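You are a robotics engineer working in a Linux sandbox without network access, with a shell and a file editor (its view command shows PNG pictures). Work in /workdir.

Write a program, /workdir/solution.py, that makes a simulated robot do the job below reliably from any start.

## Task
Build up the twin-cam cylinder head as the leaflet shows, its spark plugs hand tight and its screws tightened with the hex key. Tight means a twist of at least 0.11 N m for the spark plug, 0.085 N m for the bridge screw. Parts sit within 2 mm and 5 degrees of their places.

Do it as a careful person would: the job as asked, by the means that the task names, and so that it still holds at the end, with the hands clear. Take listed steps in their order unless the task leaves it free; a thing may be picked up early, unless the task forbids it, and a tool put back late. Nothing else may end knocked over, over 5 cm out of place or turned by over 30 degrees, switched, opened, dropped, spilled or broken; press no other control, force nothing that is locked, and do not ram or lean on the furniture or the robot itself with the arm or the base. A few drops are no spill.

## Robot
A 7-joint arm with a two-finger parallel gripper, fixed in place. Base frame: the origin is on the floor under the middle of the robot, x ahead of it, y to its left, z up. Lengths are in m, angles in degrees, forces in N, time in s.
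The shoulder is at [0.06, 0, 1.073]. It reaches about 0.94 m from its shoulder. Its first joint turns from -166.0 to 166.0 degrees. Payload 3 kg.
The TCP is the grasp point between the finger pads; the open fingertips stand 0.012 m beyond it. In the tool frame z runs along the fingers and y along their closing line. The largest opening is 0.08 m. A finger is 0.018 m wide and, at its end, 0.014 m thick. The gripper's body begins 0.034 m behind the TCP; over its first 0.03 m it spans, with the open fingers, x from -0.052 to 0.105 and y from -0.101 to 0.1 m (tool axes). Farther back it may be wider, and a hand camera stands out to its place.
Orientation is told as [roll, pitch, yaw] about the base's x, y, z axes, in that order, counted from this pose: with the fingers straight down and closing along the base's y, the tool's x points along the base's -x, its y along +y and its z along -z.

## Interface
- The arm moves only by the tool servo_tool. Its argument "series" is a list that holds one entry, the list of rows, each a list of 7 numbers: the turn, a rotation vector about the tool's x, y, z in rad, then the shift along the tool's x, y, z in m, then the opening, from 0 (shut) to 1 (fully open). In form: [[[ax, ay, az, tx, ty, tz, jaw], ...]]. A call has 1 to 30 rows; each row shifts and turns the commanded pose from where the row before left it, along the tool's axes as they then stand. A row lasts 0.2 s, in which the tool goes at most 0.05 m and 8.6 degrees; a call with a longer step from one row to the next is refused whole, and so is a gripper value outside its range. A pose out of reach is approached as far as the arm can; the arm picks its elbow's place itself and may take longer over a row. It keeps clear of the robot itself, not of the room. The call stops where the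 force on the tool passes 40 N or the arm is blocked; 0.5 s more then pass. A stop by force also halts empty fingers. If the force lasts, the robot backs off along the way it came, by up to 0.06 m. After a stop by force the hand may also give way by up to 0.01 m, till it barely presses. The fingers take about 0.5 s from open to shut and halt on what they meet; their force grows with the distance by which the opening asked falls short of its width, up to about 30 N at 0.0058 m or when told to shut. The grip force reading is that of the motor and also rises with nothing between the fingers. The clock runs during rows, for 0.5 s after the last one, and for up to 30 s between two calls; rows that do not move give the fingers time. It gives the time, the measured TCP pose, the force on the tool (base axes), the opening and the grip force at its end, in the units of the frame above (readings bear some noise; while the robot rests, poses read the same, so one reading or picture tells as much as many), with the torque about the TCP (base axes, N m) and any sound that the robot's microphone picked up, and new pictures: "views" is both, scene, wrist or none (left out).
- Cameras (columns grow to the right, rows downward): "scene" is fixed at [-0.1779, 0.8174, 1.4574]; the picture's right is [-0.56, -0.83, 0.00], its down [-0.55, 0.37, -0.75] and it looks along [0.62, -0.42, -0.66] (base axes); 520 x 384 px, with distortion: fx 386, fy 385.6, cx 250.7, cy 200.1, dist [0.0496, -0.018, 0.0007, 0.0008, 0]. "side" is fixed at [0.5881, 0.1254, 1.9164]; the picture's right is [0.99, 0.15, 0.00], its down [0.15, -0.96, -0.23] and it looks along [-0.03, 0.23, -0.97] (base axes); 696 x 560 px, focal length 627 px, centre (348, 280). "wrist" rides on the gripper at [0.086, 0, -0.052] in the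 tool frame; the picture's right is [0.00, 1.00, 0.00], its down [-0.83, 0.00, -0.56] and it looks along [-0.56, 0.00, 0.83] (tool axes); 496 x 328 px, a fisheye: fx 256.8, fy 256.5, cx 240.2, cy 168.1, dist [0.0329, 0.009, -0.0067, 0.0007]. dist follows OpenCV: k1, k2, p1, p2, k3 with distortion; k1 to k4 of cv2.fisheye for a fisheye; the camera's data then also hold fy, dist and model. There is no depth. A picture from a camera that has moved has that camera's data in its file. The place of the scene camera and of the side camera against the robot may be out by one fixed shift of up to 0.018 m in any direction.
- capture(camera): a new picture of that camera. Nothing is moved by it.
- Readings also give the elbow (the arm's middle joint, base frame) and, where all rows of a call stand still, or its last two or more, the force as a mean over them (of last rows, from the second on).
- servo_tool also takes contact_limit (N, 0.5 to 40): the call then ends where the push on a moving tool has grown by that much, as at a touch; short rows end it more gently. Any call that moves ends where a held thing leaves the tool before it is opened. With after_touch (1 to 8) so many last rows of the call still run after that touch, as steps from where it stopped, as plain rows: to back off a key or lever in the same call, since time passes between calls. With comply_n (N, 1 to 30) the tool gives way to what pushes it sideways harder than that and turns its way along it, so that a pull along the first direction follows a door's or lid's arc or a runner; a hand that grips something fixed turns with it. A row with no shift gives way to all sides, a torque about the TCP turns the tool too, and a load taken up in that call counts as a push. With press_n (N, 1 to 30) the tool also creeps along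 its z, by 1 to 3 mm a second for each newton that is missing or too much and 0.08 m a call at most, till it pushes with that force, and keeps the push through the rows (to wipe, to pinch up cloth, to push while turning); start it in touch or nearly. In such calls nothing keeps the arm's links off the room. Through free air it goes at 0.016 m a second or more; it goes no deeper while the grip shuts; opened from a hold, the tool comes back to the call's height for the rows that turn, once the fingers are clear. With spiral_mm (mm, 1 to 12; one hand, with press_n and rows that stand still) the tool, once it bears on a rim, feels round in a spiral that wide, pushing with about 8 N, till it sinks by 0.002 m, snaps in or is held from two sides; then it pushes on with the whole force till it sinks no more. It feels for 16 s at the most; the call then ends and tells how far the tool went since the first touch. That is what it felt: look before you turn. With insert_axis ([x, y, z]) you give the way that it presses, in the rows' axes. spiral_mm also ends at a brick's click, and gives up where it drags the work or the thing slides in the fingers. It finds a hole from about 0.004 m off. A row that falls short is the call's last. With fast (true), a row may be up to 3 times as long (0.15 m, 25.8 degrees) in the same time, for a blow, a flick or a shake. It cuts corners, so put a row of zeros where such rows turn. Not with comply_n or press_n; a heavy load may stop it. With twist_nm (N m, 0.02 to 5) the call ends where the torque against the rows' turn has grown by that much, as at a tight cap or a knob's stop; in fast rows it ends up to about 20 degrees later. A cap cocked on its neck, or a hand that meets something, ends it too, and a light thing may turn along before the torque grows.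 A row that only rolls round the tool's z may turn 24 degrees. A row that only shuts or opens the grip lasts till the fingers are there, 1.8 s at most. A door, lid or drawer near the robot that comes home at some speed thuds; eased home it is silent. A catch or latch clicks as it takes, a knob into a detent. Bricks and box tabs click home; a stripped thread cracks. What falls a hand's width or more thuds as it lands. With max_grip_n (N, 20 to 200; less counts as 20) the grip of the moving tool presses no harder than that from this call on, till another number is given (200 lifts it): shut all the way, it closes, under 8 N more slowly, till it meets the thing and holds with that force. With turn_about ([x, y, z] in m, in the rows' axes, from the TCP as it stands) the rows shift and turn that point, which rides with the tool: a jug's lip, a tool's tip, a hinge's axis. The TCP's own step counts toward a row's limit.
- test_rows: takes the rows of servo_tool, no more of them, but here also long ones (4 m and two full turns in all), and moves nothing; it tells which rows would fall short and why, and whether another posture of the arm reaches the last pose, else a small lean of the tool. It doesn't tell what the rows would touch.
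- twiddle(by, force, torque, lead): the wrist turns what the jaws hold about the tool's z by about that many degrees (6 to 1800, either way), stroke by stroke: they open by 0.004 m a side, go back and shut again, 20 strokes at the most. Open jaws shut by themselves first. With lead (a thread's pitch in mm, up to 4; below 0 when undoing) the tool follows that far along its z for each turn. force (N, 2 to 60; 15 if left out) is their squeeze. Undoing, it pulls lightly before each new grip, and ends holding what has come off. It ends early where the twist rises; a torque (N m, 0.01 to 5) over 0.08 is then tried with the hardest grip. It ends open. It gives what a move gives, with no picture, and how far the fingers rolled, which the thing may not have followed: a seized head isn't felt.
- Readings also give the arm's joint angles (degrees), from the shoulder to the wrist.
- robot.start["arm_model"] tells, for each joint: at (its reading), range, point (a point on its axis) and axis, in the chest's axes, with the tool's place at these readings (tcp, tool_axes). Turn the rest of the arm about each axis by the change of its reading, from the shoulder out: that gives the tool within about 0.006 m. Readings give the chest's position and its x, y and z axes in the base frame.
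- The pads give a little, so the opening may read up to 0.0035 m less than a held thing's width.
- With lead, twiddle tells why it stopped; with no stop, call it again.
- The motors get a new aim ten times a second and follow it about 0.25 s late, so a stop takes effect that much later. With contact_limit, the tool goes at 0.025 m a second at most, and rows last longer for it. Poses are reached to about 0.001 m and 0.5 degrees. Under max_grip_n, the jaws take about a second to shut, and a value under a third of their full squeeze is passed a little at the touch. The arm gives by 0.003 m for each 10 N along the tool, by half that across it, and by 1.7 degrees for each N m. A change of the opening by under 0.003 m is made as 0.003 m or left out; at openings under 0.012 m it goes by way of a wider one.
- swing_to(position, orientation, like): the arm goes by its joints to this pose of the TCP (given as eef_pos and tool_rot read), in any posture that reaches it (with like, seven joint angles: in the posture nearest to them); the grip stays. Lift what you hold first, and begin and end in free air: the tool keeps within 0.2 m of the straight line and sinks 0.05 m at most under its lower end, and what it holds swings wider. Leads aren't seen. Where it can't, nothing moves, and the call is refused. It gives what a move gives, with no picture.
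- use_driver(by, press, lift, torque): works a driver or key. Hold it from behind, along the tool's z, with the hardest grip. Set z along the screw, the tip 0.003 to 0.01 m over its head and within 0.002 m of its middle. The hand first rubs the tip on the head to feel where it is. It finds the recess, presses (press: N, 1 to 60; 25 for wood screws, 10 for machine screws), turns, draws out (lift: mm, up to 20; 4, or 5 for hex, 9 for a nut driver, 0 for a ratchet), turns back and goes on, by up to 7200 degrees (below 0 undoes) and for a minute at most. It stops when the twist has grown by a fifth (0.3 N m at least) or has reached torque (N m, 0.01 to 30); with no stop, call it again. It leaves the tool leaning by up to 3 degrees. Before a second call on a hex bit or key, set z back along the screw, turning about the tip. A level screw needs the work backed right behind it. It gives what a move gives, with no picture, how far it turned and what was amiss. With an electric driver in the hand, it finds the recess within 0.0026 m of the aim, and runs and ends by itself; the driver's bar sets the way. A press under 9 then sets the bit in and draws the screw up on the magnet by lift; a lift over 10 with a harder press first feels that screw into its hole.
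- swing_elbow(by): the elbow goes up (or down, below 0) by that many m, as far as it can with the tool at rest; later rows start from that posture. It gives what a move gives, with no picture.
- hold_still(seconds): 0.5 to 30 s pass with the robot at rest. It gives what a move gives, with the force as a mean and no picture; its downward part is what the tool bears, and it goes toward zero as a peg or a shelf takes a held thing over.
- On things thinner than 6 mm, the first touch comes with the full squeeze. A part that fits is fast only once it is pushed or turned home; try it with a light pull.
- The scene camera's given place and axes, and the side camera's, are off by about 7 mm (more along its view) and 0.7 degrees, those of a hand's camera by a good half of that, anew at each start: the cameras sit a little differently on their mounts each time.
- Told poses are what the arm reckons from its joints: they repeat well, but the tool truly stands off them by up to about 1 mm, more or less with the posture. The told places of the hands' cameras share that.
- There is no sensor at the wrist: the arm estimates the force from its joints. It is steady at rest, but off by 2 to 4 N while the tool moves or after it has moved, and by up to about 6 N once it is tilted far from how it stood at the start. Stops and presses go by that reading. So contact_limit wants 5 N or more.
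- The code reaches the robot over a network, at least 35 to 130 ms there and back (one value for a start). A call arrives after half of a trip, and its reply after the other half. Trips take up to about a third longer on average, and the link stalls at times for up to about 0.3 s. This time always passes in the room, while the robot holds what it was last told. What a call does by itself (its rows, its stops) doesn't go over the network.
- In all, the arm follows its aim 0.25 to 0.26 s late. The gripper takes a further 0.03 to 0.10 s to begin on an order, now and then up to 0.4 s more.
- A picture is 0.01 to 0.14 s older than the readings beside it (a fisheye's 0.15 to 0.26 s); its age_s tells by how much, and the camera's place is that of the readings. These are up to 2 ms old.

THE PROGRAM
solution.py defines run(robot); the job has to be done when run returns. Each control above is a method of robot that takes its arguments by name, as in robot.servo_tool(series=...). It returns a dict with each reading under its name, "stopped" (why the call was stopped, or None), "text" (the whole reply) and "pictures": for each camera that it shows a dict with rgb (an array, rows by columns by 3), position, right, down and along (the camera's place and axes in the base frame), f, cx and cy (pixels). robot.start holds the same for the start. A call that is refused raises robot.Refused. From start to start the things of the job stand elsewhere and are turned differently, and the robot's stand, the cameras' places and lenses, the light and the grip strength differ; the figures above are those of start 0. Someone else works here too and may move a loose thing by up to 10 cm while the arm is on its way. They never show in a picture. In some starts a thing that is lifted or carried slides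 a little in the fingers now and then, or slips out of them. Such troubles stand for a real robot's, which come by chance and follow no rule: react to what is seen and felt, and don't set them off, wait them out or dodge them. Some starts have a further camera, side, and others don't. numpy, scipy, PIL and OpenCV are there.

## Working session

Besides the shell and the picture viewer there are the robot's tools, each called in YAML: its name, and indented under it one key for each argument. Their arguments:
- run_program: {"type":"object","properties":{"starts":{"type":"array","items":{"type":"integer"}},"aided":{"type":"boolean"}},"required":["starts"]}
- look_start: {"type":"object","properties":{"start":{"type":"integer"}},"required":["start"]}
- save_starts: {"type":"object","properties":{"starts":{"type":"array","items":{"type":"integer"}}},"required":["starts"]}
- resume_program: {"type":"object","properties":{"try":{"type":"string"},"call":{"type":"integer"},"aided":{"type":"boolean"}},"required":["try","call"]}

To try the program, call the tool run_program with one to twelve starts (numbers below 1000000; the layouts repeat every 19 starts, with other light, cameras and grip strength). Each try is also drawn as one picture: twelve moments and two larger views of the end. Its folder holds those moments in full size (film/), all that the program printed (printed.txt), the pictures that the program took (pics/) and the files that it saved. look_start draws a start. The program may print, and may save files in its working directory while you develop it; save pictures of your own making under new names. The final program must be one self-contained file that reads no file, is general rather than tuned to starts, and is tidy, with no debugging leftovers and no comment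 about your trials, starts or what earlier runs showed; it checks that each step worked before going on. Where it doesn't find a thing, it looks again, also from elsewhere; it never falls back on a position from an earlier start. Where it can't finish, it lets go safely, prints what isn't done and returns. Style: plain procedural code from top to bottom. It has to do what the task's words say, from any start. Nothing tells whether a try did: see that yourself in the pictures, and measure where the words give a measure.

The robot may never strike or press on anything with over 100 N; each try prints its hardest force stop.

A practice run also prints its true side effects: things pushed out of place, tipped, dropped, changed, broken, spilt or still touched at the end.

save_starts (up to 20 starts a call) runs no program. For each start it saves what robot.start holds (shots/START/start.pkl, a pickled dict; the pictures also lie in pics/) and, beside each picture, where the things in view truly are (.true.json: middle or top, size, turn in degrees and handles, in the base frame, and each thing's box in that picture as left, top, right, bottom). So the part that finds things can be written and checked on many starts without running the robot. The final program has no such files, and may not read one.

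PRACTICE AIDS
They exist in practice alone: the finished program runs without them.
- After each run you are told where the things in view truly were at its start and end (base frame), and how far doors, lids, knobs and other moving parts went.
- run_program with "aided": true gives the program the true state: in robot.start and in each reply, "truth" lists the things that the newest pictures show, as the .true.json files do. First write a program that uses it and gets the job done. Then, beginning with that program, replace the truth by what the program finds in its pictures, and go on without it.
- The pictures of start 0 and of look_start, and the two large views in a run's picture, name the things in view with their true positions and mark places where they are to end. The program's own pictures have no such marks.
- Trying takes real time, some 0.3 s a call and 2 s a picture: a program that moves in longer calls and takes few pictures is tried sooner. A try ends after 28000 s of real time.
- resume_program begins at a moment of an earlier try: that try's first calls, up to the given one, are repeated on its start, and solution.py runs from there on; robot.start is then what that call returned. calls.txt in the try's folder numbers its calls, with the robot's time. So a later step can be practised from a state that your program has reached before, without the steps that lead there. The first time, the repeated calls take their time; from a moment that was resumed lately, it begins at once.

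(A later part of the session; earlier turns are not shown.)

```bash
cd /workdir && cat src/60_plan* src/75_drag*
```

```text
# ---------------------------------------------------------------- room for the hand

MAP = np.array([0.8, 0.5])      # half the size of the height map, in the head's frame; a cell is 1 mm wide
PLAY = 0.0035                   # how far an open finger stands off the thing that it takes or leaves


def map_frame(slope):
    """Base frame to map. With a slope, the map is sheared: it shows the room for a hand that comes in aslant."""
    shear = np.eye(4)
    shear[:2, 2] = np.negative(slope)
    return shear @ shift(*MAP, DECK) @ inverse(room['head'])


def heights(thing, slope):
    """The cells of the height map that a thing covers, and its heights there over the bench."""
    key = thing['pose'].tobytes(), slope
    if key not in thing.setdefault('mapped', {}):
        pose = map_frame(slope) @ thing['pose']
        corners = apply(pose, corners_of(thing['kind']))[:, :2]
        low, high = (np.clip(ends * 1000, 0, 2000 * MAP).astype(int) for ends in (corners.min(0), corners.max(0) + 0.002))
        cells = np.mgrid[low[0]:high[0], low[1]:high[1], 1000:1001].transpose(1, 2, 3, 0)[:, :, 0] / 1000
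        top = 1 - cast(SHAPES[thing['kind']], apply(inverse(pose), cells), -inverse(pose)[:3, 2])[0]
        thing['mapped'][key] = np.s_[low[0]:high[0], low[1]:high[1]], top
    return thing['mapped'][key]


def relief(margin, without=None, slope=(0, 0), kinds=tuple(SHAPES)):
    """The height map of all things of these kinds but one, each grown sideways by a margin."""
    level = np.zeros((2000 * MAP).astype(int), np.float32)
    for thing in things:
        if thing is not without and thing is not arm['load'] and thing['kind'] in kinds:
            cells, top = heights(thing, slope)
            level[cells] = np.maximum(level[cells], top)
    return cv2.dilate(level, cv2.getStructuringElement(cv2.MORPH_ELLIPSE, (int(2000 * margin) + 1,) * 2)), map_frame(slope)


def headroom(terrain, poses, points):
    """For each pose, the least height of its points over a height map."""
    level, poses = terrain[0], np.float32(terrain[1] @ poses)
    at = poses[:, :3, :3] @ np.float32(points).swapaxes(-1, -2) + poses[:, :3, 3:]
    rows, columns = (np.clip(at[:, i] * 1000 + 0.5, 0, level.shape[i] - 1).astype(np.int32) for i in (0, 1))
    return (at[:, 2] - level[rows, columns]).min(1)


def skin(low, high, step):
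    """Points on the faces of a box that is given in mm."""
    axes = [np.linspace(a, b, int(np.ceil((b - a) / step)) + 1) for a, b in zip(low, high)]
    points = np.stack(np.meshgrid(*axes), -1).reshape(-1, 3)
    return points[((points == low) | (points == high)).any(1)] / 1000


FINGER = np.vstack([skin((-9, 0, -6), (9, 14.5, 12), 3.7), skin((-9, 6, -15), (9, 21, -9), 6), skin((-9, 4, -34), (9, 26, -20), 7)])
BODY = np.array([((-20, -101, -68), (20, 101, -34)), ((-35, -101, -100), (35, 101, -75)), ((-52, -22, -82), (-25, 22, -45)),
                 ((30, -19, -100), (108, 19, -66)), ((56, -19, -60), (103, 19, -58)), ((74, -19, -52), (96, 19, -49)),
                 ((-45, -45, -260), (45, 45, -110))])
PALM = np.vstack([skin(*ends, step) for ends, step in zip(BODY, (10, 14, 10, 13, 10, 10, 23))])
BALL = np.array([(x, y, -np.sqrt(0.058 ** 2 - x * x - y * y)) for x, y, _ in grid(0.056, 0.056, 0.016).reshape(-1, 3) if np.hypot(x, y) < 0.058])


def fingers(opening):
    return np.vstack([(FINGER + opening / 2 * Y) * [1, side, 1] for side in (-1, 1)])


def arm_headroom(terrain, joints):
    """The same for the arm's wrist and forearm, whose shell bulges to one side."""
    _, axes, points = chain(joints)
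    balls = [points[:, 5] + back * (points[:, 3] - points[:, 5]) + aside * axes[:, 5] for back, aside in
             ((0, -0.005), (0, 0.04), (0, 0.075), (0.15, 0.07), (0.3, 0.07), (0.2, 0), (0.4, 0), (0.7, 0), (1, 0))]
    return headroom(terrain, np.tile(np.eye(4), (len(joints), 1, 1)), np.concatenate([b[:, None] + BALL for b in balls], 1))


def strain(joints):
    """Grows from zero as a posture comes near the ends of the joints' ranges."""
    low, high = np.array(arm['model']['range']).T
    low[3] = 18
    return (np.clip(1 - np.minimum(joints - low, high - joints) / 25, 0, 1) ** 2).sum(1)


def surroundings(thing, slope=(0, 0)):
    """Height maps without a thing, grown by several margins in mm."""
    return {margin: relief(margin / 1000, thing, slope) for margin in (1, 4, 8, 13)}


def tool_costs(tools, openings, maps):
    """How awkward each of these tool poses is; infinity where the hand has no room or the arm does not reach."""
    cost = (angle(tools[:, :3, 2], -Z) / 35) ** 2 + 4 * np.abs(tools[:, 2, 1])
    good = (tools[:, 2, 2] < -0.45) & (np.abs(tools[:, 2, 1]) < 0.72)
    for opening in np.unique(openings[good]):
        some = np.flatnonzero(good & (openings == opening))
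        good[some] = headroom(maps[1], tools[some], fingers(opening)) > 0.0004
        some = some[good[some]]
        cost[some] += sum(weight * (headroom(maps[margin], tools[some], fingers(opening)) < 0) for margin, weight in ((4, 1.5), (8, 0.5)))
    good[good] = headroom(maps[4], tools[good], PALM) > 0.002
    if good.any():
        joints, reached = solve_joints(tools[good])
        spare = arm_headroom(maps[8], joints)
        cost[good] += (4 * strain(joints) + np.clip(2 - headroom(maps[13], tools[good], PALM) / 0.004, 0, 2)
                       + np.clip(2 - spare / 0.025, 0, 2))
        good[good] = reached & (spare > 0.01)
    for tool in arm['failed']:
        cost += 6 * ((np.linalg.norm(tools[:, :3, 3] - tool[:3, 3], axis=1) < 0.02) & (np.abs(tools - tool).max((1, 2)) < 0.3))
    return np.where(good, cost, np.inf)


# ---------------------------------------------------------------- ways to hold things
# A grip is the tool's pose in the thing's frame, the thing's width there, a cost, and what it is good for:
# to fit the thing into its place, to carry it, to drag it between the fingers, or to press on it with shut fingers.

FIT, CARRY, DRAG, PRESS = range(4)


def grip(middle, closing, pointing, width, cost, use, within=np.eye(4)):
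    """The pads' middle lies at a point given in mm. The hand may take it either way round."""
    pose = frame(np.array([np.cross(closing, pointing), closing, pointing]).T, np.array(middle) / 1000) @ shift(0, 0, -0.003)
    return [dict(pose=within @ pose @ turn(Z, half), width=width / 1000, cost=cost, use=use,
                 opening=0.0 if use == PRESS else min(width / 1000 + 2 * PLAY, 0.08)) for half in (0, 180)]


def slanted(degrees, toward=X):
    """Down the z axis, leaning toward another axis."""
    return np.sin(np.radians(degrees)) * toward - np.cos(np.radians(degrees)) * Z


def corner(degrees):
    """How far a pad reaches beyond its middle, in mm, when the hand leans by this much."""
    return 9 * (abs(np.sin(np.radians(degrees))) + abs(np.cos(np.radians(degrees))))


SLANTS = 0, -15, 15, -30, 30, -43, 43


def stem_grips(at, width, depths, fits):
    """Grips across a plug or a screw; the pads reach past its axis by one of the depths."""
    return [g for n, depth in enumerate(depths) for slant in (35, 45, 55, 70, 90, 110, 125, 135)
            for g in grip((depth - corner(slant), 0, at), Y, slanted(slant), width,
                          1.5 * n + (abs(slant - 45) / 20 if fits and slant < 60 else 0), FIT if fits and slant < 60 and n < 2 else CARRY)]


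def skew_grips(kind, at, length, width, skews, tips):
    """Grips at an angle to a lying plug or screw, which turns between the pads; the fingertips end at one of these heights."""
    grips = []
    for skew in skews:
        a = np.radians(abs(skew))
        span = min(length * np.sin(a) + width * np.cos(a), (24 * np.sin(a) + width) / np.cos(a))
        within = inverse(STOCK[kind][1][0]) @ shift(at / 1000, 0, 0) @ turn(Z, skew)
        grips += [g for n, tip in enumerate(tips) for slant in SLANTS
                  for g in grip((0, 0, tip + corner(slant)), Y, slanted(slant), round(span), 3 + n + np.sin(2 * a), CARRY, within)]
    return grips


def press_grips(points, within=np.eye(4)):
    """The shut fingertips on top of a thing, at one of these points in mm."""
    return [g for point in points for yaw in range(0, 180, 15) for slant in SLANTS
            for g in grip((0, 0, corner(slant)), Y, slanted(slant), 0, 3, PRESS,
                          within @ shift(np.array(point) / 1000) @ turn(Z, yaw) @ shift(offset(slant) / 1000, 0, 0))]


def offset(slant):
    """Where the pads' middle lies, in mm, from the lowest edge of fingertips that lean by this much."""
    return 9 * np.sign(slant) * (np.cos(np.radians(slant)) - abs(np.sin(np.radians(slant))))


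def tappet_grips(width):
    return ([g for slant in (0, 10, 20, 30, 40) for g in grip((0, 0, 11.7 + corner(slant)), Y, slanted(slant), width, 0, FIT)]
            + [g for x, z, slant in ((0, 14, 15), (0, 14, 30), (0, 14, 45), (-7, 18, 47), (0, 9, 155), (0, 9, 180))
               for g in grip((x, 0, z), Y, slanted(slant), width, 1 - x / 3, CARRY)]
            + [g for slant in range(45, 136, 15) for g in grip((-3, 0, 12 + (90 - slant) / 15), Y, slanted(slant), width, 2, CARRY)]
            + [g for slant in (0, 15) for roll in (-12, 12)
               for g in grip((0, 0, 0), Y, slanted(slant), width + 3, 3, CARRY, shift(0, 0, 0.02) @ turn(X, roll))]
            + [g for slant in (0, 15, 30, 45) for g in grip((offset(slant), 0, 24 + corner(slant)), Y, slanted(slant), 0, 3, PRESS)])


def cam_grips(balance):
    """Grips on a camshaft. The farther from its point of balance it is held, the sooner it tips in the fingers."""
    stations = [(-42, z, 0, 17.6, z / 2 + 1, FIT) for z in (-2, 0, 1.5)] + [(-6, -3.5, 0, 17.6, 0, FIT)]
    stations += [(1 if slant > 20 else -4, 0, slant, 17.6, 1 + abs(slant) / 15, FIT) for slant in (0, -15, 15, -30, 30)]
    stations += [(42, 0, 0, 17.6, 5, DRAG), (-88, 0, 0, 22, 5, DRAG), (-86, 0, -20, 22, 5, DRAG)]
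    stations += [(90, 0, slant, 22, 5, DRAG) for slant in (20, 0, -20, -40)]
    across = [g for x, z, slant, width, cost, use in stations for roll in (*range(0, 360, 6), -9, -15)
              for g in grip((x, 0, z), Y, slanted(slant), width, cost + 7 * (abs(x - balance) > 30 and use == FIT), use, turn(X, roll))]
    return across + [g for roll in range(-180, 180, 10)
                     for g in grip((0, 0, 18.3), X, -Z, 61.4, 4, CARRY if abs(roll) < 45 else DRAG, turn(X, roll))]


GRIPS = {
    'plug': stem_grips(50, 12, (8.5, 6, 4), True) + stem_grips(27, 21, (8,), False) + stem_grips(59, 12, (6,), False)
            + skew_grips('plug', 7, 76, 19, (-45, -30, -15, 15, 30, 45), (1.5, 6)) + skew_grips('plug', 0, 76, 3, (90,), (1.5, 6))
            + press_grips([(-11, 0, 20), (12, 0, 16), (25, 0, 16)], inverse(STOCK['plug'][1][0])),
    'screw': stem_grips(27.7, 10, (3.9, 2.5), True) + stem_grips(12, 6, (2.7,), False)
             + skew_grips('screw', 0, 31, 10, (-75, -60, -45, -30, -15, 15, 30, 45, 60, 75, 90), (0.8, 2.5))
             + press_grips([(12, 0, 10)], inverse(STOCK['screw'][1][0])),
    'large tappet': tappet_grips(30),
    'small tappet': tappet_grips(26),
    'inlet cam': cam_grips(-44),
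    'exhaust cam': cam_grips(-22),
    'bridge': [g for at in (0, -14, 14, -26, 26, -45, 45, -62, 62) for slant in SLANTS
               for g in grip((0, at, 3.5 + corner(slant)), X, slanted(slant, Y), 18, abs(at) / 12 + abs(slant) / 30, FIT if abs(at) < 30 else DRAG)]
              + press_grips([(0, at, 18) for at in (0, -45, 45)]),
    'key': [g for slant in SLANTS + (-53, 53) for g in grip((0, 0, -3), Y, slanted(slant), 16.5, 0, CARRY if slant else FIT)]
           + [g for slant in SLANTS + (-53, 53) for g in grip((0, 0, 0), X, slanted(slant, Y), 73.5, 1, CARRY)]
           + [g for slant in (-55, -45, 45, 55) for g in grip((0, -5.7 * np.sign(slant), 0), X, slanted(slant, Y), 73.5, 3, CARRY)],
}


def sound_grips(kind, grips):
    """Those grips in which the thing keeps clear of the hand's body, and the camera sees the tip of a key."""
    points, sound = surface_of(kind), []
    for grip in grips:
        near = 1000 * apply(inverse(grip['pose']), points)
        near = near[near[:, 2] < -30, None]
        if not ((near > BODY[:, 0] - 2) & (near < BODY[:, 1] + 2)).all(2).any():
            eye = apply(grip['pose'], (0.086, 0, -0.052))
            if kind != 'key' or np.isinf(cast(SHAPES[kind][:1], eye, unit([0.8 * TIP - eye]))[0]):
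                sound.append(grip)
    return sound


GRIPS = {kind: sound_grips(kind, grips) for kind, grips in GRIPS.items()}


def likenesses(kind, pose):
    """All poses in which a thing looks and fits just as in this one."""
    return np.array([pose @ turn(Z, a) for a in range(0, 360, 10 if kind in ROUND else 360 if kind in CAMS else 180)])


def grip_costs(kind, pose, uses, maps, wanted=True):
    """For each grip on a thing in this pose, its cost and the tool's pose. Only wanted grips with these uses count."""
    poses, openings, costs, use = (np.array([g[key] for g in GRIPS[kind]]) for key in ('pose', 'opening', 'cost', 'use'))
    tools = likenesses(kind, pose)[:, None] @ poses
    tried = np.zeros(tools.shape[:2], bool) | (np.isin(use, uses) & wanted)
    table = np.full(tried.shape, np.inf)
    table[tried] = tool_costs(tools[tried], np.broadcast_to(openings, tried.shape)[tried], maps)
    return table.min(0) + costs, tools[table.argmin(0), np.arange(len(costs))]


# ---------------------------------------------------------------- things that cannot be lifted where they lie

def plan_drag(thing, to_go):
    """The first of up to three straight drags with the fingers that bring a thing to where it can be lifted."""
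    kind, maps, points = thing['kind'], surroundings(thing), surface_of(thing['kind'])
    spacing = (0.015, 0.0055) if kind in RODS else (0.02, 0.02)         # what rolls is dragged nearly along its axis
    moves = [(a, b) for a in (-1, 0, 1) for b in (-1, 0, 1) if a or b and kind not in RODS]
    axes = turn(Z, heading(thing['pose'][:3, 2 if kind in RODS else 0]))[:3, :2] * spacing
    firm = relief(0.001, thing, kinds=set(SHAPES) - set(ROUND))         # small parts may be pushed aside, at a cost
    least = min(headroom(firm, thing['pose'][None], points)[0], 0) - 0.001
    lifting = np.where([grip['use'] <= CARRY for grip in GRIPS[kind]], to_go, np.inf)
    own, tools = grip_costs(kind, thing['pose'], (FIT, CARRY, DRAG, PRESS), maps)
    costs, reached = {(0, 0): own}, {(0, 0): dict(cost=0)}
    for _ in range(3):
        lifts = []
        for cell, before in list(reached.items()):
            for a, b in moves:
                along = costs[cell]
                for n in range(1, 9):
                    last, end = (cell[0] + (n - 1) * a, cell[1] + (n - 1) * b), (cell[0] + n * a, cell[1] + n * b)
                    if end not in costs:
                        pose = shift(axes @ end) @ thing['pose']
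                        free, clear = (headroom(terrain, pose[None], points)[0] > least for terrain in (firm, maps[1]))
                        free &= inward(middle_of(kind, pose)) > -0.005
                        costs[end] = grip_costs(kind, pose, (FIT, CARRY, DRAG, PRESS), maps, free)[0] + (0 if clear else 12)
                    along = np.maximum(along, costs[end])
                    if np.isinf(along.min()):
                        break
                    plan = dict(thing=thing, grip=GRIPS[kind][along.argmin()], tool=tools[along.argmin()], step=shift(axes @ end))
                    plan = {**plan, **before, 'cost': before['cost'] + 6 + along.min() + 0.3 * n}
                    if plan['cost'] < reached.setdefault(end, plan)['cost']:
                        reached[end] = plan
                    lifts.append(dict(plan, cost=plan['cost'] + (costs[end] + lifting).min() + 4 * np.isinf(costs[last] + lifting).all()))
        best = min(lifts, key=lambda plan: plan['cost'], default=dict(cost=np.inf))
        if np.isfinite(best['cost']):
            break
    return best


def drag(plan):
    thing, grip = plan['thing'], plan['grip']
    if not approach(thing, plan['tool'], grip['opening']):
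        return
    start = arm['pose']
    if grip['use'] == PRESS:
        push_down(8, still(3) + rows_along([plan['step'] @ start], 0.006))
    else:
        set_jaws(0)
        send(rows_along([shift(0, 0, 0.002) @ plan['step'] @ start], 0.005), contact_limit=20)
        set_jaws(grip['opening'])
    thing['pose'] = shift(*(arm['pose'] - start)[:2, 3], 0) @ thing['pose']
    arm['failed'].append(start)
    rise(0.04, way_out(start))
    find_again(thing)


def carried_over(value, toll):
    """For each spot, the best of these values less the tolls on the way to it."""
    for n in range(160):
        value = np.maximum(value, cv2.dilate(value, cv2.getStructuringElement((cv2.MORPH_CROSS, cv2.MORPH_RECT)[n % 2], (3, 3))) - toll)
    return value


def prospects(thing, to_go):
    """As a function of places: how easily a thing can be slid from there to a spot where the hand can take it."""
    kind, maps, places, gap = thing['kind'], surroundings(thing), apply(room['head'], SPOTS), gaps(thing, 0.001)
    rest = max(STOCK[kind][1][kind in CAMS:], key=lambda rest: rest[2, :3] @ thing['pose'][2, :3])
    flat = turn(Z, heading((thing['pose'] @ inverse(rest))[:3, 0])) @ rest
    toll = 0.005 * (3 + 3 * (gap < 0.03) + 8 * (gap < 0.013) + 22 * (gap < 0.006) + 30 * (gap == 0)
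                    + 600 * np.clip(radius(places) - 0.87, 0, 1) + 30 * (inward(places) < 0))
    away = np.linalg.norm((places - middle_of(kind, thing['pose']))[..., :2], axis=2)
    ease, value = carried_over(-9.0 * (away > 0.005), toll), np.full(gap.shape, -8.0)
    cells = 6 * np.argwhere(((inward(places) > 0.02) & (away > 0.04))[::6, ::6])
    for cell in sorted(map(tuple, cells), key=lambda cell: -ease[cell]):
        if ease[cell] < (value + ease).max():
            break
        pose = shift(places[cell]) @ flat
        if headroom(maps[8], pose[None], surface_of(kind))[0] > -0.003:
            value[cell] = max(-8, -0.05 * (grip_costs(kind, pose, (FIT, CARRY), maps)[0] + to_go).min())
    value = np.float32(carried_over(value, toll) + 9)
    return lambda places: sample(value, (apply(inverse(room['head']), places) - SPOTS[0, 0])[..., :2] / 0.005)


def shaft_is_clear(tips, turns, among):
    """Whether the key's shaft is clear of these things, for rows of places of its tip and a turn of the key for each row."""
    ring = np.array([(*point, 0.1) for point in [(0, 0), *circle(0.0036, 6)]])
    origins = tips[:, :, None] + (ring @ turns.transpose(0, 2, 1))[:, None]
    clear = np.ones(tips.shape[:2], bool)
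    for thing in among:
        if np.linalg.norm(thing['pose'][:3, 3] - tips[0, 0]) < 0.14 + size_of(thing['kind']) / 2:
            ways = -turns[:, None, None, :, 2] @ thing['pose'][:3, :3]
            clear &= cast(SHAPES[thing['kind']], apply(inverse(thing['pose']), origins), ways)[0].min(2) > 0.1
    return clear


def pushed_ends(thing, tips):
    """Where the two ends of a thing are, step by step, as the key's tip goes along each of these level paths."""
    outline = apply(thing['pose'], corners_of(thing['kind']))[:, :2]
    middle, size, yaw = cv2.minAreaRect(np.float32(outline))
    along = turn(Z, yaw + 90 * (size[1] > size[0]))[:2, 0] * (max(size) / 2 - 0.35 * min(size))
    ends, trail, step = np.tile([middle - along, middle + along], (len(tips), 1, 1)), [], tips[:, 1] - tips[:, 0]
    for tip in tips.transpose(1, 0, 2):
        axis = ends[:, 1] - ends[:, 0]
        at = np.clip(((tip - ends[:, 0]) * axis).sum(1) / (axis ** 2).sum(1), 0, 1)[:, None]
        away = ends[:, 0] + at * axis - tip
        depth = np.maximum(0, 0.35 * min(size) + 0.0026 - np.linalg.norm(away, axis=1, keepdims=True))
        rub = step - unit(away) * (step * unit(away)).sum(1, keepdims=True)
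        push = unit(away) * depth + unit(rub) * np.minimum(np.linalg.norm(rub, axis=1, keepdims=True), 0.4 * depth)
        ends = ends + push[:, None] * (np.stack([1 - at, at], 1) / ((1 - at) ** 2 + at ** 2)[:, None])
        ends = ends.mean(1, keepdims=True) + unit(ends[:, 1:] - ends[:, :1]) * np.linalg.norm(along) * [[-1], [1]]
        trail.append(ends)
    return np.stack(trail, 1)


def plan_stroke(thing, value, held):
    """The best way to push a thing a little toward a better place with the tip of the key, which is held in this way."""
    kind, maps, best = thing['kind'], surroundings(of_kind('key')[0]), dict(gain=0.003)
    middle, others = middle_of(kind, thing['pose']), [other for other in things if other is not thing and other['kind'] != 'key']
    ways, reach = circle(1, 24), size_of(kind) / 2
    offsets, lengths = np.linspace(-reach, reach, 17), np.arange(-reach - 0.01, 0.03, 0.002)
    paths = (middle[:2] + ways[:, None, None] * lengths[:, None] + (ways[:, ::-1] * [-1, 1])[:, None, None] * offsets[:, None, None]).reshape(-1, len(lengths), 2)
    ends = np.pad(pushed_ends(thing, paths), [(0, 0)] * 3 + [(0, 1)])
    values = (0.5 * value(ends.mean(2)) + 0.5 * value(ends).mean(2)).reshape(len(ways), len(offsets), -1)
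    gains = minimum_filter1d(values - values[..., :1], 3, axis=1).reshape(len(paths), -1)
    paths = np.pad(paths, [(0, 0), (0, 0), (0, 1)], constant_values=apply(thing['pose'], corners_of(kind))[:, 2].min() + 0.0015)
    turns = np.array([(turn(Z, azimuth(middle) + yaw) @ turn(Y, lean))[:3, :3]
                      for lean in (0, 10, 20, 30, 42) for yaw in range(0, 360, 45 if lean else 360)])
    spins = np.array([turn(Z, spin) @ shift(-TIP) @ inverse(held) for spin in range(0, 360, 30)])
    for i in np.argsort(-gains.max(1)):
        if gains[i].max() < 1.2 * best['gain']:
            break
        tips = paths[i] + 0.0026 * np.hypot(turns[:, 0, 2], turns[:, 1, 2])[:, None, None] * Z
        free, off_it, strokes = shaft_is_clear(tips, turns, others), shaft_is_clear(tips, turns, [thing]), []
        for n in range(len(turns)):
            first = off_it[n].argmin() - 2
            room_for = np.append(free[n, first:], False).argmin()
            if first >= 0 and room_for > 3 and gains[i, first:first + room_for].max() > 1.2 * best['gain']:
                last = first + gains[i, first:first + room_for].argmax()
                strokes += [(last, [frame(turns[n], tips[n, j]) @ spin for j in (first, last)]) for spin in spins]
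        if strokes:
            tools = np.array([stroke[1] for stroke in strokes]).reshape(-1, 4, 4)
            costs = tool_costs(tools, np.full(len(tools), 0.0165), maps)
            costs[headroom(maps[4], tools, apply(held, SHAPES['key'][0]['corners'])) < 0.003] = np.inf
            nets = gains[i, [stroke[0] for stroke in strokes]] / (1 + costs.reshape(-1, 2).max(1) / 20)
            if nets.max() > best['gain']:
                last, tools = strokes[nets.argmax()]
                best = dict(gain=nets.max(), thing=thing, tools=tools, step=shift((ends[i, last] - ends[i, 0]).mean(0)))
    return best


def best_stroke(kind, to_go, held):
    return max((plan_stroke(thing, prospects(thing, to_go), held) for thing in loose(kind)), key=lambda plan: plan['gain'])


def rake(kind, to_go):
    """Push a thing out with the key's tip, stroke by stroke, till the fingers can take it."""
    for grip in GRIPS['key'][:8:2]:
        if 'thing' in best_stroke(kind, to_go, inverse(grip['pose'])):
            break
    else:
        for thing in loose(kind):
            find_again(thing)
        raise Trouble('the %s lies where neither the hand nor the key gets at it' % kind)
    gauge_key(fetch('key', room['head'] @ shift(0, 0, 0.26), (FIT, CARRY), [other is grip for other in GRIPS['key']]))
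    for _ in range(15):
        plan = best_stroke(kind, to_go, arm['held'])
        if 'thing' not in plan:
            break
        (start, end), thing, back = plan['tools'], plan['thing'], shift(0.03 * (plan['tools'][0] @ arm['held'])[:3, 2])
        arm['aim'] = start
        travel(back @ start)
        make_room(start)
        if lower(start) < 0.003:
            send(rows_along([end], 0.002), contact_limit=8)
            thing['pose'] = plan['step'] @ thing['pose']
        arm['failed'].append(start)
        move(back @ arm['pose'])
        find_again(thing)
        if best_pick(loose(kind), to_go)['cost'] < 18:
            break
    put_aside()


def dislodge(candidates, to_go):
    plan = min((plan_drag(thing, to_go) for thing in candidates), key=lambda plan: plan['cost'])
    if np.isfinite(plan['cost']):
        drag(plan)
    elif candidates[0]['kind'] == 'key':
        raise Lost('the key lies where the hand cannot get at it')
    else:
        rake(candidates[0]['kind'], to_go)
```

```bash
cd /workdir && cat dev/debug.py dev/lg dev/lib.py dev/v2.py dev/mk.py dev/ed.py; ls runs | tail -30
```

```text
# ---- dev only
import pickle, base64, zlib, time, traceback
np.set_printoptions(suppress=True, linewidth=200)
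_S = dict(calls=0, t=0, depth=0, truth=[], cp=0)
_log = open('log.txt', 'a')
_all = open('all.txt', 'a')
_print = print
def log(*a):
    _print('%4d %5.0f' % (_S['calls'], _S['t']), '  ' * _S['depth'], *a, file=_log, flush=True)
def print(*a):
    _print(_S['calls'], *a); log('PRINT', *a)
def save(name, obj):
    pickle.dump(obj, open(name + '.pkl', 'wb'))
def mm(v):
    return np.round(np.array(v) * 1000, 1)
def unpack(s):
    return pickle.loads(zlib.decompress(base64.b64decode(s)))
def bare():
    memo = {id(t): {k: v for k, v in t.items() if k != 'mapped'} for t in things}
    a = {k: v for k, v in arm.items() if k != 'robot'}
    if a.get('load'): a['load'] = memo.get(id(a['load']))
    return a, dict(room), list(memo.values())
def checkpoint():
    save('cp_%d' % _S['calls'], bare() + (_S['calls'],)); log('CHECKPOINT')
def restore(robot, cp):
    arm.update(cp[0], robot=robot); room.update(cp[1]); things[:] = cp[2]; _S['calls'] = cp[3]
    take_readings(robot.start)
def tail(r):
    return ' | '.join(l for l in r['text'].split('\n') if not l.startswith(('chest', 'elbow', 'joint angles', 'tool_rot', 'eef', 'wrist_f', 't:', 'truth', 'torque', 'mean force', 'gripper', 'joints allow', 'opening', 'hardest press', 'stops so far'))).replace('the force on the tool', 'force')[:200]
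_call = call
def call(name, **k):
    _S['calls'] += 1
    try: r = _call(name, **k)
    except Trouble as e:
        log('REFUSED', name, e); raise
    _S['t'] = r.get('t', _S['t'])
    if 'truth' in r and r.get('pictures'): _S['truth'] = r['truth']
    _print(_S['calls'], name, '%.1f' % _S['t'], show(arm['pose']), 'rot', np.round(r.get('tool_rot', 0), 1), 'F', arm['force'], 'T', r.get('torque'), 'open %.1f' % (arm['opening'] * 1000), 'g', r.get('gripper_force'), 'J', arm['joints'].round().astype(int), {a: b for a, b in k.items() if a != 'series'}, len(k['series'][0]) if 'series' in k else '', tail(r), file=_all, flush=True)
    if r.get('stopped') or name != 'servo_tool' or 'press_n' in k: log('*', name, show(arm['pose']), 'F', arm['force'], tail(r))
    return r
def show(v):
    if isinstance(v, np.ndarray) and v.shape == (4, 4) and 'head' in room:
        h = inverse(room['head']) @ v
        return '<%.1f %.1f %.1f|%.2f %.2f %.2f>' % (*(h[:3, 3] * 1000), *h[:3, 2])
    if isinstance(v, dict) and 'kind' in v: return v['kind'] + show(v['pose'])
    if isinstance(v, dict) and 'use' in v: return 'grip(use %d w %.0f)' % (v['use'], v['width'] * 1000)
    if isinstance(v, dict) and 'rgb' in v: return 'cam%s' % v.get('n')
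    if isinstance(v, dict): return '{' + ' '.join('%s=%s' % (k, show(x)) for k, x in v.items()) + '}'
    if isinstance(v, (list, tuple)): return '[' + ' '.join(show(x) for x in v[:4]) + ']'
    if isinstance(v, (float, np.floating)): return '%.4g' % v
    if isinstance(v, np.ndarray): return str(v.round(3)) if v.size < 4 else '..'
    return str(v)
_look = look
def look(*a):
    cam = _look(*a); cam['n'] = _S['calls']
    save('c%04d' % _S['calls'], (dict(cam, rgb=None, clear=None), bare(), _S['truth']))
    return cam
_NAME = {'plug': 'spark plug', 'inlet cam': 'inlet camshaft', 'exhaust cam': 'exhaust camshaft', 'bridge': 'bearing bridge', 'screw': 'bridge screw'}
def versus(kind, pose):
    c = [t for t in _S['truth'] if t['name'] == _NAME.get(kind, kind) or kind == 'key' == t['name'][-3:]]
    if not c: return ''
    m = middle_of(kind, pose); t = min(c, key=lambda t: np.linalg.norm(m - t['centre']))
    return 'TRUE-me %s tilt %s me %.1f' % (mm(room['head'][:3, :3].T @ (t['centre'] - m)), t.get('tilt'), angle(pose[:3, 2], Z))
def traced(name, after=None):
    f = globals()[name]
    def g(*a, **k):
        if not after: log(name, *map(show, a))
        _S['depth'] += 1
        try: r = f(*a, **k)
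        finally: _S['depth'] -= 1
        if after or r is not None: log(name, '->', show(r), after(*a) if after else '')
        return r
    globals()[name] = g
for _n in ('install fetch approach insert set_down stow put_aside find_again look_round take_stock drag rake press_home tighten_plug tighten_screw hold_key return_key recover wind_up').split():
    traced(_n)
traced('refit', lambda v, t, *a: show(t) + ' ' + show(v) + ' ' + versus(t['kind'], t['pose']))
traced('gauge', lambda c: show(c) + ' ' + versus(arm['load']['kind'], arm['pose'] @ arm['held']) + ' held-nominal ' + str(mm((arm['held'] - inverse(arm['grip']['pose']))[:3, 3])))
traced('lower', lambda g, *a: show(arm['pose']) + ' off ' + str(mm((arm['pose'] - g)[:3, 3])) + ' F ' + str(arm['force']))
traced('grasp', lambda t, n: show(arm['grip']) + ' n%d open %.1f' % (n, arm['opening'] * 1000))
for _n in ('best_pick', 'plan_drag', 'plan_stroke', 'sits', 'second_look', 'find_head', 'measure_head', 'match_deck'): traced(_n, lambda *a: '')
traced('search', lambda *a: 'missing ' + str(missing()))
_forget = forget
def forget(t):
    log('forget', show(t)); _forget(t)
_add_thing = add_thing
def add_thing(cams, t):
    log('FOUND', show(t), versus(t['kind'], t['pose'])); _add_thing(cams, t)
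_persist = persist
def persist(*a):
    if not arm['load'] or a[0].__name__ == 'g': checkpoint()
    return _persist(*a)
_run = run
CP = None
def run(robot):
    global start_up, prepare
    try:
        if CP:
            start_up = lambda robot: restore(robot, CP)
            if 'spread' in CP[1]: prepare = lambda: None
        _run(robot)
    except Exception:
        log(traceback.format_exc()); print(traceback.format_exc()[-400:])
    print('end t=%.0f cpu=%.0f' % (_S['t'], time.process_time()))
#!/bin/bash
# lg run from to [grep -v pattern]
awk -v a=$2 -v b=$3 '$1>=a && $1<=b' /workdir/runs/$1*/log.txt | grep -v "CHECKP\|fetch\|approach -> True\|search -> None missing \[\]\|set_down\|\* servo_tool.*stopped in row [0-9]*: \(the \)\?force${4:+\\|$4}" | sed 's/joints allow[^|]*| //; s/  */ /g; s/-\?0\.00\([ >]\)/0\1/g; s/1\.00\([ >]\)/1\1/g; s/\[0\. 0\. 1\.\]//; s/ F \[[^]]*\]//' | cut -c1-${W:-170}
import glob, pickle, sys
import numpy as np
np.set_printoptions(suppress=True, linewidth=170)
for _f in sorted(glob.glob('/workdir/src/[0-9]*.py')):
    exec(compile(open(_f).read(), _f, 'exec'))

def load_old(f):
    c = pickle.load(open(f, 'rb')); cam = camera(c)
    cam.update(told=cam['pose'], opening=0.08, reading=frame(c['R'], c['tcp']))
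    return cam

def draw(cam, items, scale=3, crop=None):
    im = cv2.resize(np.clip(cam['rgb'], 0, 255).astype(np.uint8)[:, :, ::-1], None, fx=scale, fy=scale, interpolation=cv2.INTER_CUBIC)
    allp = []
    for pts, col in items:
        px = project(cam, pts); allp.append(px)
        for p in px:
            cv2.circle(im, tuple(np.round((p + 0.5) * scale - 0.5).astype(int)), 0 if scale < 3 else 1, col, -1)
    if crop:
        m = np.vstack(allp); c = ((m.min(0) + m.max(0)) / 2 * scale).astype(int)
        im = np.pad(im, ((crop[1], crop[1]), (crop[0], crop[0]), (0, 0)))
        c = np.clip(c, 0, [496 * scale, 328 * scale]).astype(int)
        im = im[c[1] + crop[1] // 2:c[1] + crop[1] // 2 + crop[1], c[0] + crop[0] // 2:c[0] + crop[0] // 2 + crop[0]]
    return np.ascontiguousarray(im[::-1, ::-1])

def sheet(ims, cols, out='/tmp/a.png'):
    H = max(i.shape[0] for i in ims); W = max(i.shape[1] for i in ims)
    o = np.zeros((H * ((len(ims) + cols - 1) // cols), W * cols, 3), np.uint8)
    for k, i in enumerate(ims):
        o[(k // cols) * H:(k // cols) * H + i.shape[0], (k % cols) * W:(k % cols) * W + i.shape[1]] = i
    cv2.imwrite(out, o)

def label(im, s):
    cv2.putText(im, s, (3, 13), cv2.FONT_HERSHEY_SIMPLEX, 0.45, (0, 255, 255), 1); return im

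def load(f):
    c = pickle.load(open(f, 'rb')); c['rgb'] = c['rgb'].astype(np.float32)
    return mount_camera(c)

def overlay(cam, shape, pose, scale=3, crop=None, col=(0, 255, 0)):
    m = outline_of(shape, apply(inverse(pose), cam['pose'][:3, 3]))
    return draw(cam, [(apply(pose, m[:, :3]), col)], scale, crop)

def fit_dims(cams, build, dims, pose, axes_free=(1,1,1,1,1,1), n=4, reach=(4,3,2,2)):
    """optimise pose + dims; build(dims)->shape"""
    dims = np.array(dims, float)
    for rc in reach:
        shape = build(dims); seen = []
        for cam in cams:
            eye = apply(inverse(pose), cam['pose'][:3, 3])
            m = outline_of(shape, eye)
            px, ac, _, f = find_edges(cam, m, pose, rc)
            E = np.vstack([p['edges'] for p in shape])
            # derivative of mark position wrt dims through nearest point on the perturbed outline
            D = []
            for k in range(len(dims)):
                d2 = dims.copy(); d2[k] += 0.3
                m2 = outline_of(build(d2), eye)
                dist = np.linalg.norm(m[:, None, :3] - m2[None, :, :3], axis=2) + 0.01 * (1 - np.abs(m[:, 3:6] @ m2[:, 3:6].T))
                j = dist.argmin(1); v = m2[j, :3] - m[:, :3]; v -= m[:, 3:6] * (v * m[:, 3:6]).sum(1, keepdims=True)
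                v[np.linalg.norm(v, axis=1) > 0.0007] = 0
                D.append(v / 0.3)
            seen.append((cam, m[f, :3], px[f], ac[f], np.array(D)[:, f] if len(dims) else np.zeros((0, f.sum(), 3))))
        fr = np.array(axes_free, float)
        def res(x):
            P = pose @ nudge(x[:6] * fr)
            return np.concatenate([((project(c, apply(P, p + np.einsum('k,kni->ni', x[6:] * 1000, D))) - q) * a).sum(1) for c, p, q, a, D in seen] + [x * 30])
        r = least_squares(res, np.zeros(6 + len(dims)), loss='soft_l1', f_scale=0.5, x_scale=0.001)
        pose = pose @ nudge(r.x[:6] * fr); dims += r.x[6:] * 1000
    return pose, dims, np.median(np.abs(r.fun))

def state(run, n):
    """the picture of call n of a run, with the program's state then"""
    d = glob.glob('/workdir/runs/%s*' % run)[0] if run[-1] != '/' else '/workdir/runs/' + run[:-1]
    cam, (a, r, t), truth = pickle.load(open(d + '/c%04d.pkl' % n, 'rb'))
    arm.update(a); room.clear(); room.update(r); things[:] = t
    f = sorted(glob.glob(d + '/pics/*_wrist.png'), key=lambda s: int(s.split('/')[-1].split('_')[0]))
    cs = sorted(glob.glob(d + '/c[0-9]*.pkl')); f = [f[cs.index(d + '/c%04d.pkl' % n) - len(cs)]]
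    cam['rgb'] = cv2.imread(f[0])[:, :, ::-1].astype(np.float32); cam['truth'] = truth
    return mount_camera(cam)
# v2.py RUN n n n : pictures with overlays of known things and the load
from lib import *
import os
ims=[]
S=float(os.environ.get('S',1.5)); C=os.environ.get('C')
for n in map(int,sys.argv[2:]):
    cam=state(sys.argv[1],n); items=[]
    for t in things:
        held = arm['load'] is not None and t is arm['load']
        P=cam['tool']@arm['held'] if held else t['pose']
        if t['kind']=='head' or os.environ.get('RAW'): continue
        if angle(P[:3,3]-cam['pose'][:3,3],cam['pose'][:3,2])<60:
            m=outline_of(SHAPES[t['kind']],apply(inverse(P),cam['pose'][:3,3]))[::2]
            if len(m): items.append((apply(P,m[:,:3]),(255,0,255) if held else (0,255,0)))
    im=draw(cam,items,S)
    if C:
        x0,y0,x1,y1=[int(int(v)*S) for v in C.split(',')]; im=im[y0:y1,x0:x1].copy()
    ims.append(label(im,str(n)))
sheet(ims,int(os.environ.get('N',2)))
import sys, glob, pickle, base64, zlib, re
src = ''.join(open(f).read() for f in sorted(glob.glob('/workdir/src/[0-9]*.py')))
if len(sys.argv) > 1:
    src += '\n' + open('/workdir/dev/debug.py').read()
    for f in sys.argv[1:]:
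        e = open(f).read()
        e = re.sub(r'LOAD\((.*?)\)', lambda m: 'unpack(%r)' % base64.b64encode(zlib.compress(open(m.group(1).strip('\'"'), 'rb').read())).decode(), e)
        src += '\n' + e
compile(src, 'solution.py', 'exec')
open('/workdir/solution.py', 'w').write(src.rstrip('\n') + '\n')
print(src.count('\n'), 'lines')
def sub(f,a,b,n=1):
    import glob
    f=glob.glob('/workdir/src/'+f+'*')[0]
    s=open(f).read(); assert s.count(a)>=1,(f,a)
    assert n==0 or s.count(a)==1,('many',f,a)
    open(f,'w').write(s.replace(a,b))
def cut(f,a,b,new=''):
    """replace from a up to (not including) b; b None = end"""
    import glob
    f=glob.glob('/workdir/src/'+f+'*')[0]
    s=open(f).read(); i=s.index(a); j=len(s) if b is None else s.index(b,i+1)
    open(f,'w').write(s[:i]+new+s[j:])
023_start0
024_start0
025_start14
026_start14
026_start20
026_start29
027_start0
027_start14
027_start2
027_start22
027_start23
027_start24
027_start25
027_start26
027_start27
027_start28
027_start30
027_start31
028_start19
028_start2
028_start23
028_start25
028_start26
028_start27
028_start28
028_start32
028_start34
028_start35
028_start36
028_start37
```

```bash
cd /workdir && for s in 25 26 28 35 32 34 36 37; do echo == $s; grep -n "tighten_screw\|use_driver\|gauge ->" runs/028_start$s/log.txt | awk -F: '{ $1=""; print }' | awk '/tighten_screw/{f=1} f' | sed 's/joints allow[^|]*| //; s/  */ /g; s/ F \[[^]]*\]//' | cut -c1-230 | head -${N:-45}; done 2>&1 | head -150
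```

```text
== 25
 637 1764 tighten_screw screw<-88.0 -64.0 20.7|0.00 0.00 1.00>
 646 1783 gauge -> 0.001141 cam646 held-nominal [ 0.6 -0. -1.6]
 649 1851 * use_driver <-88.5 -64.8 154.8|-0.01 -0.01 -1.00> turned 755.0
 650 1908 * use_driver <-88.2 -65.4 152.0|-0.01 -0.01 -1.00> turned 917.0
 651 1941 * use_driver <-88.5 -64.4 144.7|0.01 -0.01 -1.00> turned 491.0 | stopped the twist has grown
 652 1945 tighten_screw -> True 
 652 1945 tighten_screw screw<-88.0 64.0 20.7|0.00 0.00 1.00>
 654 1950 gauge -> 0.0005735 cam654 held-nominal [ 0.4 -0.1 -2.2]
 660 2011 * use_driver <-89.1 64.7 155.2|-0.01 -0.01 -1.00> turned 451.0
 661 2059 * use_driver <-88.5 64.9 152.0|-0.01 -0.02 -1.00> turned 847.0
 662 2105 * use_driver <-88.3 64.3 150.2|-0.01 -0.02 -1.00> turned 736.0
 663 2115 * use_driver <-87.8 64.2 143.9|0.01 -0.01 -1.00> turned 56.0 | stopped the twist has grown
 664 2119 tighten_screw -> True 
 664 2119 tighten_screw screw<88.0 -64.0 20.7|0.00 0.00 1.00>
 666 2122 gauge -> 0.0005246 cam666 held-nominal [ 0.5 -0. -2.9]
 672 2186 * use_driver <88.0 -64.3 153.9|-0.02 -0.01 -1.00> turned 736.0
 673 2233 * use_driver <88.6 -63.8 151.5|-0.02 -0.01 -1.00> turned 787.0
 675 2288 * use_driver <88.2 -63.6 149.7|-0.02 -0.01 -1.00> turned 293.0
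 676 2299 * use_driver <87.4 -64.0 143.6|-0.01 -0.02 -1.00> turned 138.0 | stopped the twist has grown
 677 2303 tighten_screw -> True 
 677 2303 tighten_screw screw<88.0 64.0 20.7|0.00 0.00 1.00>
 679 2308 gauge -> 0.0004988 cam679 held-nominal [ 0.5 -0.1 -3.5]
 685 2383 * use_driver <89.0 63.4 154.3|-0.03 -0.01 -1.00> turned 131.0
 687 2433 * use_driver <87.5 63.2 152.3|-0.02 -0.00 -1.00> turned 745.0
 688 2481 * use_driver <88.1 64.0 149.6|-0.02 -0.01 -1.00> turned 794.0
 689 2526 * use_driver <88.0 64.1 142.1|0.01 -0.01 -1.00> turned 484.0 | stopped the twist has grown
 690 2530 tighten_screw -> True 
 692 2537 gauge -> 0.001055 cam692 held-nominal [ 0.6 -0. -4.8]
== 26
 562 1544 tighten_screw screw<-88.0 -64.0 20.7|0.00 0.00 1.00>
 572 1569 gauge -> 0.001409 cam572 held-nominal [ 1.1 0.1 -2.2]
 578 1646 * use_driver <-88.4 -63.9 153.8|0.00 -0.01 -1.00> turned 764.0
 579 1700 * use_driver <-88.1 -64.2 150.9|0.01 -0.01 -1.00> turned 920.0
 580 1731 * use_driver <-88.1 -64.2 143.4|0.01 0.00 -1.00> turned 469.0 | stopped the twist has grown
 581 1734 tighten_screw -> True 
 581 1734 tighten_screw screw<-88.0 64.0 20.7|0.00 0.00 1.00>
 583 1739 gauge -> 0.0008354 cam583 held-nominal [ 1.3 0.1 -3.4]
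 589 1809 * use_driver <-88.7 62.8 153.2|0.01 0.00 -1.00> turned 775.0
 590 1863 * use_driver <-88.7 62.2 149.7|0.01 0.00 -1.00> turned 909.0
 591 1897 * use_driver <-88.5 63.2 142.2|0.01 0.00 -1.00> turned 526.0 | stopped the twist has grown
 592 1901 tighten_screw -> True 
 592 1901 tighten_screw screw<88.0 -64.0 20.7|0.00 0.00 1.00>
 594 1906 gauge -> 0.0009555 cam594 held-nominal [ 1.2 0.1 -4.7]
 598 1979 * use_driver <87.7 -65.1 150.7|0.00 -0.00 -1.00> turned 1006.0
 599 2038 * use_driver <88.9 -63.2 147.8|0.00 -0.01 -1.00> turned 795.0
 600 2089 * use_driver <89.5 -64.1 147.3|0.03 -0.00 -1.00> turned 303.0
 602 2116 * use_driver <89.0 -62.9 139.5|0.00 0.04 -1.00> turned 37.0 | stopped the twist has grown
 603 2120 tighten_screw -> True 
 603 2120 tighten_screw screw<88.0 64.0 20.7|0.00 0.00 1.00>
 605 2124 gauge -> 0.001953 cam605 held-nominal [ 1.3 -0. -7.4]
 611 2194 * use_driver <88.5 63.8 149.5|0.07 0.01 -1.00> turned 534.0
 613 2247 * use_driver <87.2 64.1 147.3|0.07 0.00 -1.00> turned 453.0
 615 2299 * use_driver <88.1 64.4 146.1|0.06 0.01 -1.00> turned 111.0
 617 2349 * use_driver <87.9 64.2 145.2|0.07 -0.01 -1.00> turned 121.0
 619 2400 * use_driver <88.3 63.8 144.1|0.06 0.00 -1.00> turned 111.0
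 621 2424 * use_driver <87.6 65.1 137.7|0.00 0.07 -1.00> turned 4.0 | stopped the twist has grown
 622 2428 tighten_screw -> True 
 624 2433 gauge -> 0.00109 cam624 held-nominal [-0.3 0.2 -7.4]
== 28
 660 1728 tighten_screw screw<-88.0 -64.0 20.7|0.00 0.00 1.00>
 669 1747 gauge -> 0.0002142 cam669 held-nominal [ 0.3 0.1 -0.8]
 691 1792 gauge -> 0.0005511 cam691 held-nominal [-0.1 0.1 -0.2]
 696 1853 * use_driver <-86.7 -64.6 157.2|-0.01 -0.00 -1.00> turned 424.0
 697 1906 * use_driver <-87.9 -64.1 154.0|-0.01 -0.00 -1.00> turned 787.0
 698 1953 * use_driver <-88.3 -63.0 151.0|-0.01 -0.01 -1.00> turned 727.0
 699 1965 * use_driver <-88.0 -63.5 145.1|-0.01 -0.01 -1.00> turned 164.0 | stopped the twist has grown
 700 1968 tighten_screw -> True 
 700 1968 tighten_screw screw<-88.0 64.0 20.7|0.00 0.00 1.00>
 702 1974 gauge -> 0.0007863 cam702 held-nominal [ 0.1 0.2 -1.4]
 708 2036 * use_driver <-86.8 63.2 156.2|-0.01 0.01 -1.00> turned 171.0
 709 2090 * use_driver <-88.3 63.7 152.7|-0.00 -0.01 -1.00> turned 785.0
 710 2141 * use_driver <-88.9 63.9 149.7|0.01 -0.01 -1.00> turned 734.0
 711 2171 * use_driver <-87.6 63.4 142.7|0.00 0.01 -1.00> turned 464.0 | stopped the twist has grown
 712 2175 tighten_screw -> True 
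 712 2175 tighten_screw screw<88.0 -64.0 20.7|0.00 0.00 1.00>
 714 2179 gauge -> 0.00192 cam714 held-nominal [ 0.7 0.2 -4.5]
 720 2250 * use_driver <87.9 -64.0 151.7|0.00 -0.01 -1.00> turned 936.0
 721 2299 * use_driver <88.1 -64.4 147.6|-0.01 -0.01 -1.00> turned 856.0
 722 2348 * use_driver <88.7 -65.3 146.7|0.00 -0.01 -1.00> turned 322.0
 723 2356 * use_driver <88.4 -63.0 140.7|0.00 0.01 -1.00> turned 52.0 | stopped the twist has grown
 724 2360 tighten_screw -> True 
 724 2360 tighten_screw screw<88.0 64.0 20.7|0.00 0.00 1.00>
 726 2364 gauge -> 0.001236 cam726 held-nominal [ 0.5 0.1 -6.1]
 732 2437 * use_driver <87.3 63.6 149.5|0.02 -0.02 -1.00> turned 844.0
 734 2487 * use_driver <87.6 63.8 147.7|0.02 -0.02 -1.00> turned 321.0
 736 2545 * use_driver <88.1 63.8 145.8|0.01 -0.03 -1.00> turned 632.0
 738 2581 * use_driver <88.3 64.6 137.5|-0.03 0.01 -1.00> turned 247.0 | stopped the twist has grown
 739 2585 tighten_screw -> True 
 741 2592 gauge -> 0.001891 cam741 held-nominal [-1. 0.1 -7.4]
 778 2682 gauge -> 0.0003221 cam778 held-nominal [0.8 0. 0.1]
== 35
 710 2050 tighten_screw screw<-88.0 -64.0 20.7|0.00 0.00 1.00>
 719 2073 gauge -> 0.0001384 cam719 held-nominal [ 0.3 -0. -0.8]
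 743 2125 gauge -> 0.0005777 cam743 held-nominal [-0.4 0.1 -1.6]
 748 2195 * use_driver <-87.9 -64.0 154.6|-0.01 -0.01 -1.00> turned 564.0
 749 2244 * use_driver <-88.1 -64.5 151.5|-0.02 -0.01 -1.00> turned 847.0
 750 2297 * use_driver <-88.7 -64.4 149.2|-0.02 -0.01 -1.00> turned 645.0
 751 2304 * use_driver <-87.6 -64.7 143.6|0.02 0.01 -1.00> turned 7.0 | stopped the twist has grown
 752 2308 tighten_screw -> True 
 752 2308 tighten_screw screw<-88.0 64.0 20.7|0.00 0.00 1.00>
 754 2312 gauge -> 0.00155 cam754 held-nominal [ 0.1 0.2 -3.8]
 757 2370 * use_driver <-88.1 64.4 153.0|-0.01 -0.00 -1.00> turned 582.0
 758 2419 * use_driver <-87.5 64.3 150.1|-0.01 -0.01 -1.00> turned 725.0
 759 2471 * use_driver <-86.4 64.7 147.1|-0.02 -0.01 -1.00> turned 724.0
 760 2480 * use_driver <-88.4 64.1 141.4|-0.00 -0.01 -1.00> turned 145.0 | stopped the twist has grown
 761 2483 tighten_screw -> True 
 761 2483 tighten_screw screw<88.0 -64.0 20.7|0.00 0.00 1.00>
 763 2489 gauge -> 0.001203 cam763 held-nominal [ 0.4 0.1 -5.8]
 769 2563 * use_driver <87.6 -65.1 150.8|-0.01 -0.01 -1.00> turned 855.0
 770 2613 * use_driver <88.4 -65.0 147.8|-0.01 -0.02 -1.00> turned 724.0
 771 2658 * use_driver <87.7 -64.9 139.7|0.04 0.01 -1.00> turned 630.0 | stopped the twist has grown
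 772 2661 tighten_screw -> True 
 772 2661 tighten_screw screw<88.0 64.0 20.7|0.00 0.00 1.00>
 774 2665 gauge -> 0.00134 cam774 held-nominal [ 0.1 0. -7.2]
 780 2734 * use_driver <89.1 64.6 147.8|-0.00 -0.03 -1.00> turned 803.0
 782 2788 * use_driver <87.7 63.0 145.4|-0.00 -0.03 -1.00> turned 714.0
 784 2838 * use_driver <88.3 63.9 137.9|0.03 -0.02 -1.00> turned 650.0 | stopped the twist has grown
 785 2842 tighten_screw -> True 
 787 2847 gauge -> 0.001215 cam787 held-nominal [ 0.2 -0. -8.8]
 813 2908 gauge -> 0.0003039 cam813 held-nominal [ 0.2 -0.1 -1.3]
== 32
 660 1820 tighten_screw screw<-88.0 -64.0 20.7|0.00 0.00 1.00>
 669 1840 gauge -> 0.001136 cam669 held-nominal [-0.2 -0. -0.8]
 675 1906 * use_driver <-86.4 -64.9 157.5|-0.01 -0.00 -1.00> turned 283.0
 676 1958 * use_driver <-87.5 -64.9 155.0|-0.01 -0.01 -1.00> turned 846.0
 677 2003 * use_driver <-87.1 -64.4 152.5|-0.01 -0.01 -1.00> turned 737.0
 678 2023 * use_driver <-86.4 -65.0 145.5|-0.01 -0.01 -1.00> turned 295.0 | stopped the twist has grown
 679 2027 tighten_screw -> True 
 679 2027 tighten_screw screw<-88.0 64.0 20.7|0.00 0.00 1.00>
 681 2032 gauge -> 0.000638 cam681 held-nominal [-0.2 0. -1.5]
 687 2096 * use_driver <-86.8 63.6 156.8|-0.02 -0.00 -1.00> turned 81.0
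 688 2128 * use_driver <-86.2 58.6 159.8|-0.01 0.00 -1.00> turned 413.0 | stopped it turns freely and follows no thread
 689 2132 tighten_screw -> False 
 689 2132 tighten_screw screw<-88.0 64.0 20.7|0.00 0.00 1.00>
 691 2138 gauge -> 0.0002986 cam691 held-nominal [ 0. -0. -2.1]
 697 2200 * use_driver <-86.5 61.8 156.3|-0.02 0.01 -1.00> turned 71.0
 698 2252 * use_driver <-86.8 63.6 156.4|-0.01 -0.01 -1.00> turned 494.0
 699 2315 * use_driver <-88.2 62.5 151.5|0.02 0.02 -1.00> turned 0.0 | stopped the bit has found no recess
 700 2318 tighten_screw -> False 
 700 2318 tighten_screw screw<-88.0 64.0 20.7|0.00 0.00 1.00>
 702 2323 gauge -> 0.0005705 cam702 held-nominal [ 0. -0. -2.6]
 708 2378 * use_driver <-87.9 63.0 155.1|-0.01 -0.00 -1.00> turned 60.0
 709 2424 * use_driver <-87.7 62.5 152.8|-0.01 -0.00 -1.00> turned 656.0
 710 2471 * use_driver <-89.2 62.8 151.2|-0.02 -0.01 -1.00> turned 799.0
 711 2485 * use_driver <-88.7 62.1 143.9|-0.01 0.00 -1.00> turned 175.0 | stopped the twist has grown
 712 2488 tighten_screw -> True 
 712 2488 tighten_screw screw<88.0 -64.0 20.7|0.00 0.00 1.00>
 714 2494 gauge -> 0.0005211 cam714 held-nominal [-0. -0. -3.2]
 720 2564 * use_driver <91.6 -58.5 153.5|-0.02 -0.04 -1.00> turned 0.0 | stopped the bit has found no recess
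```

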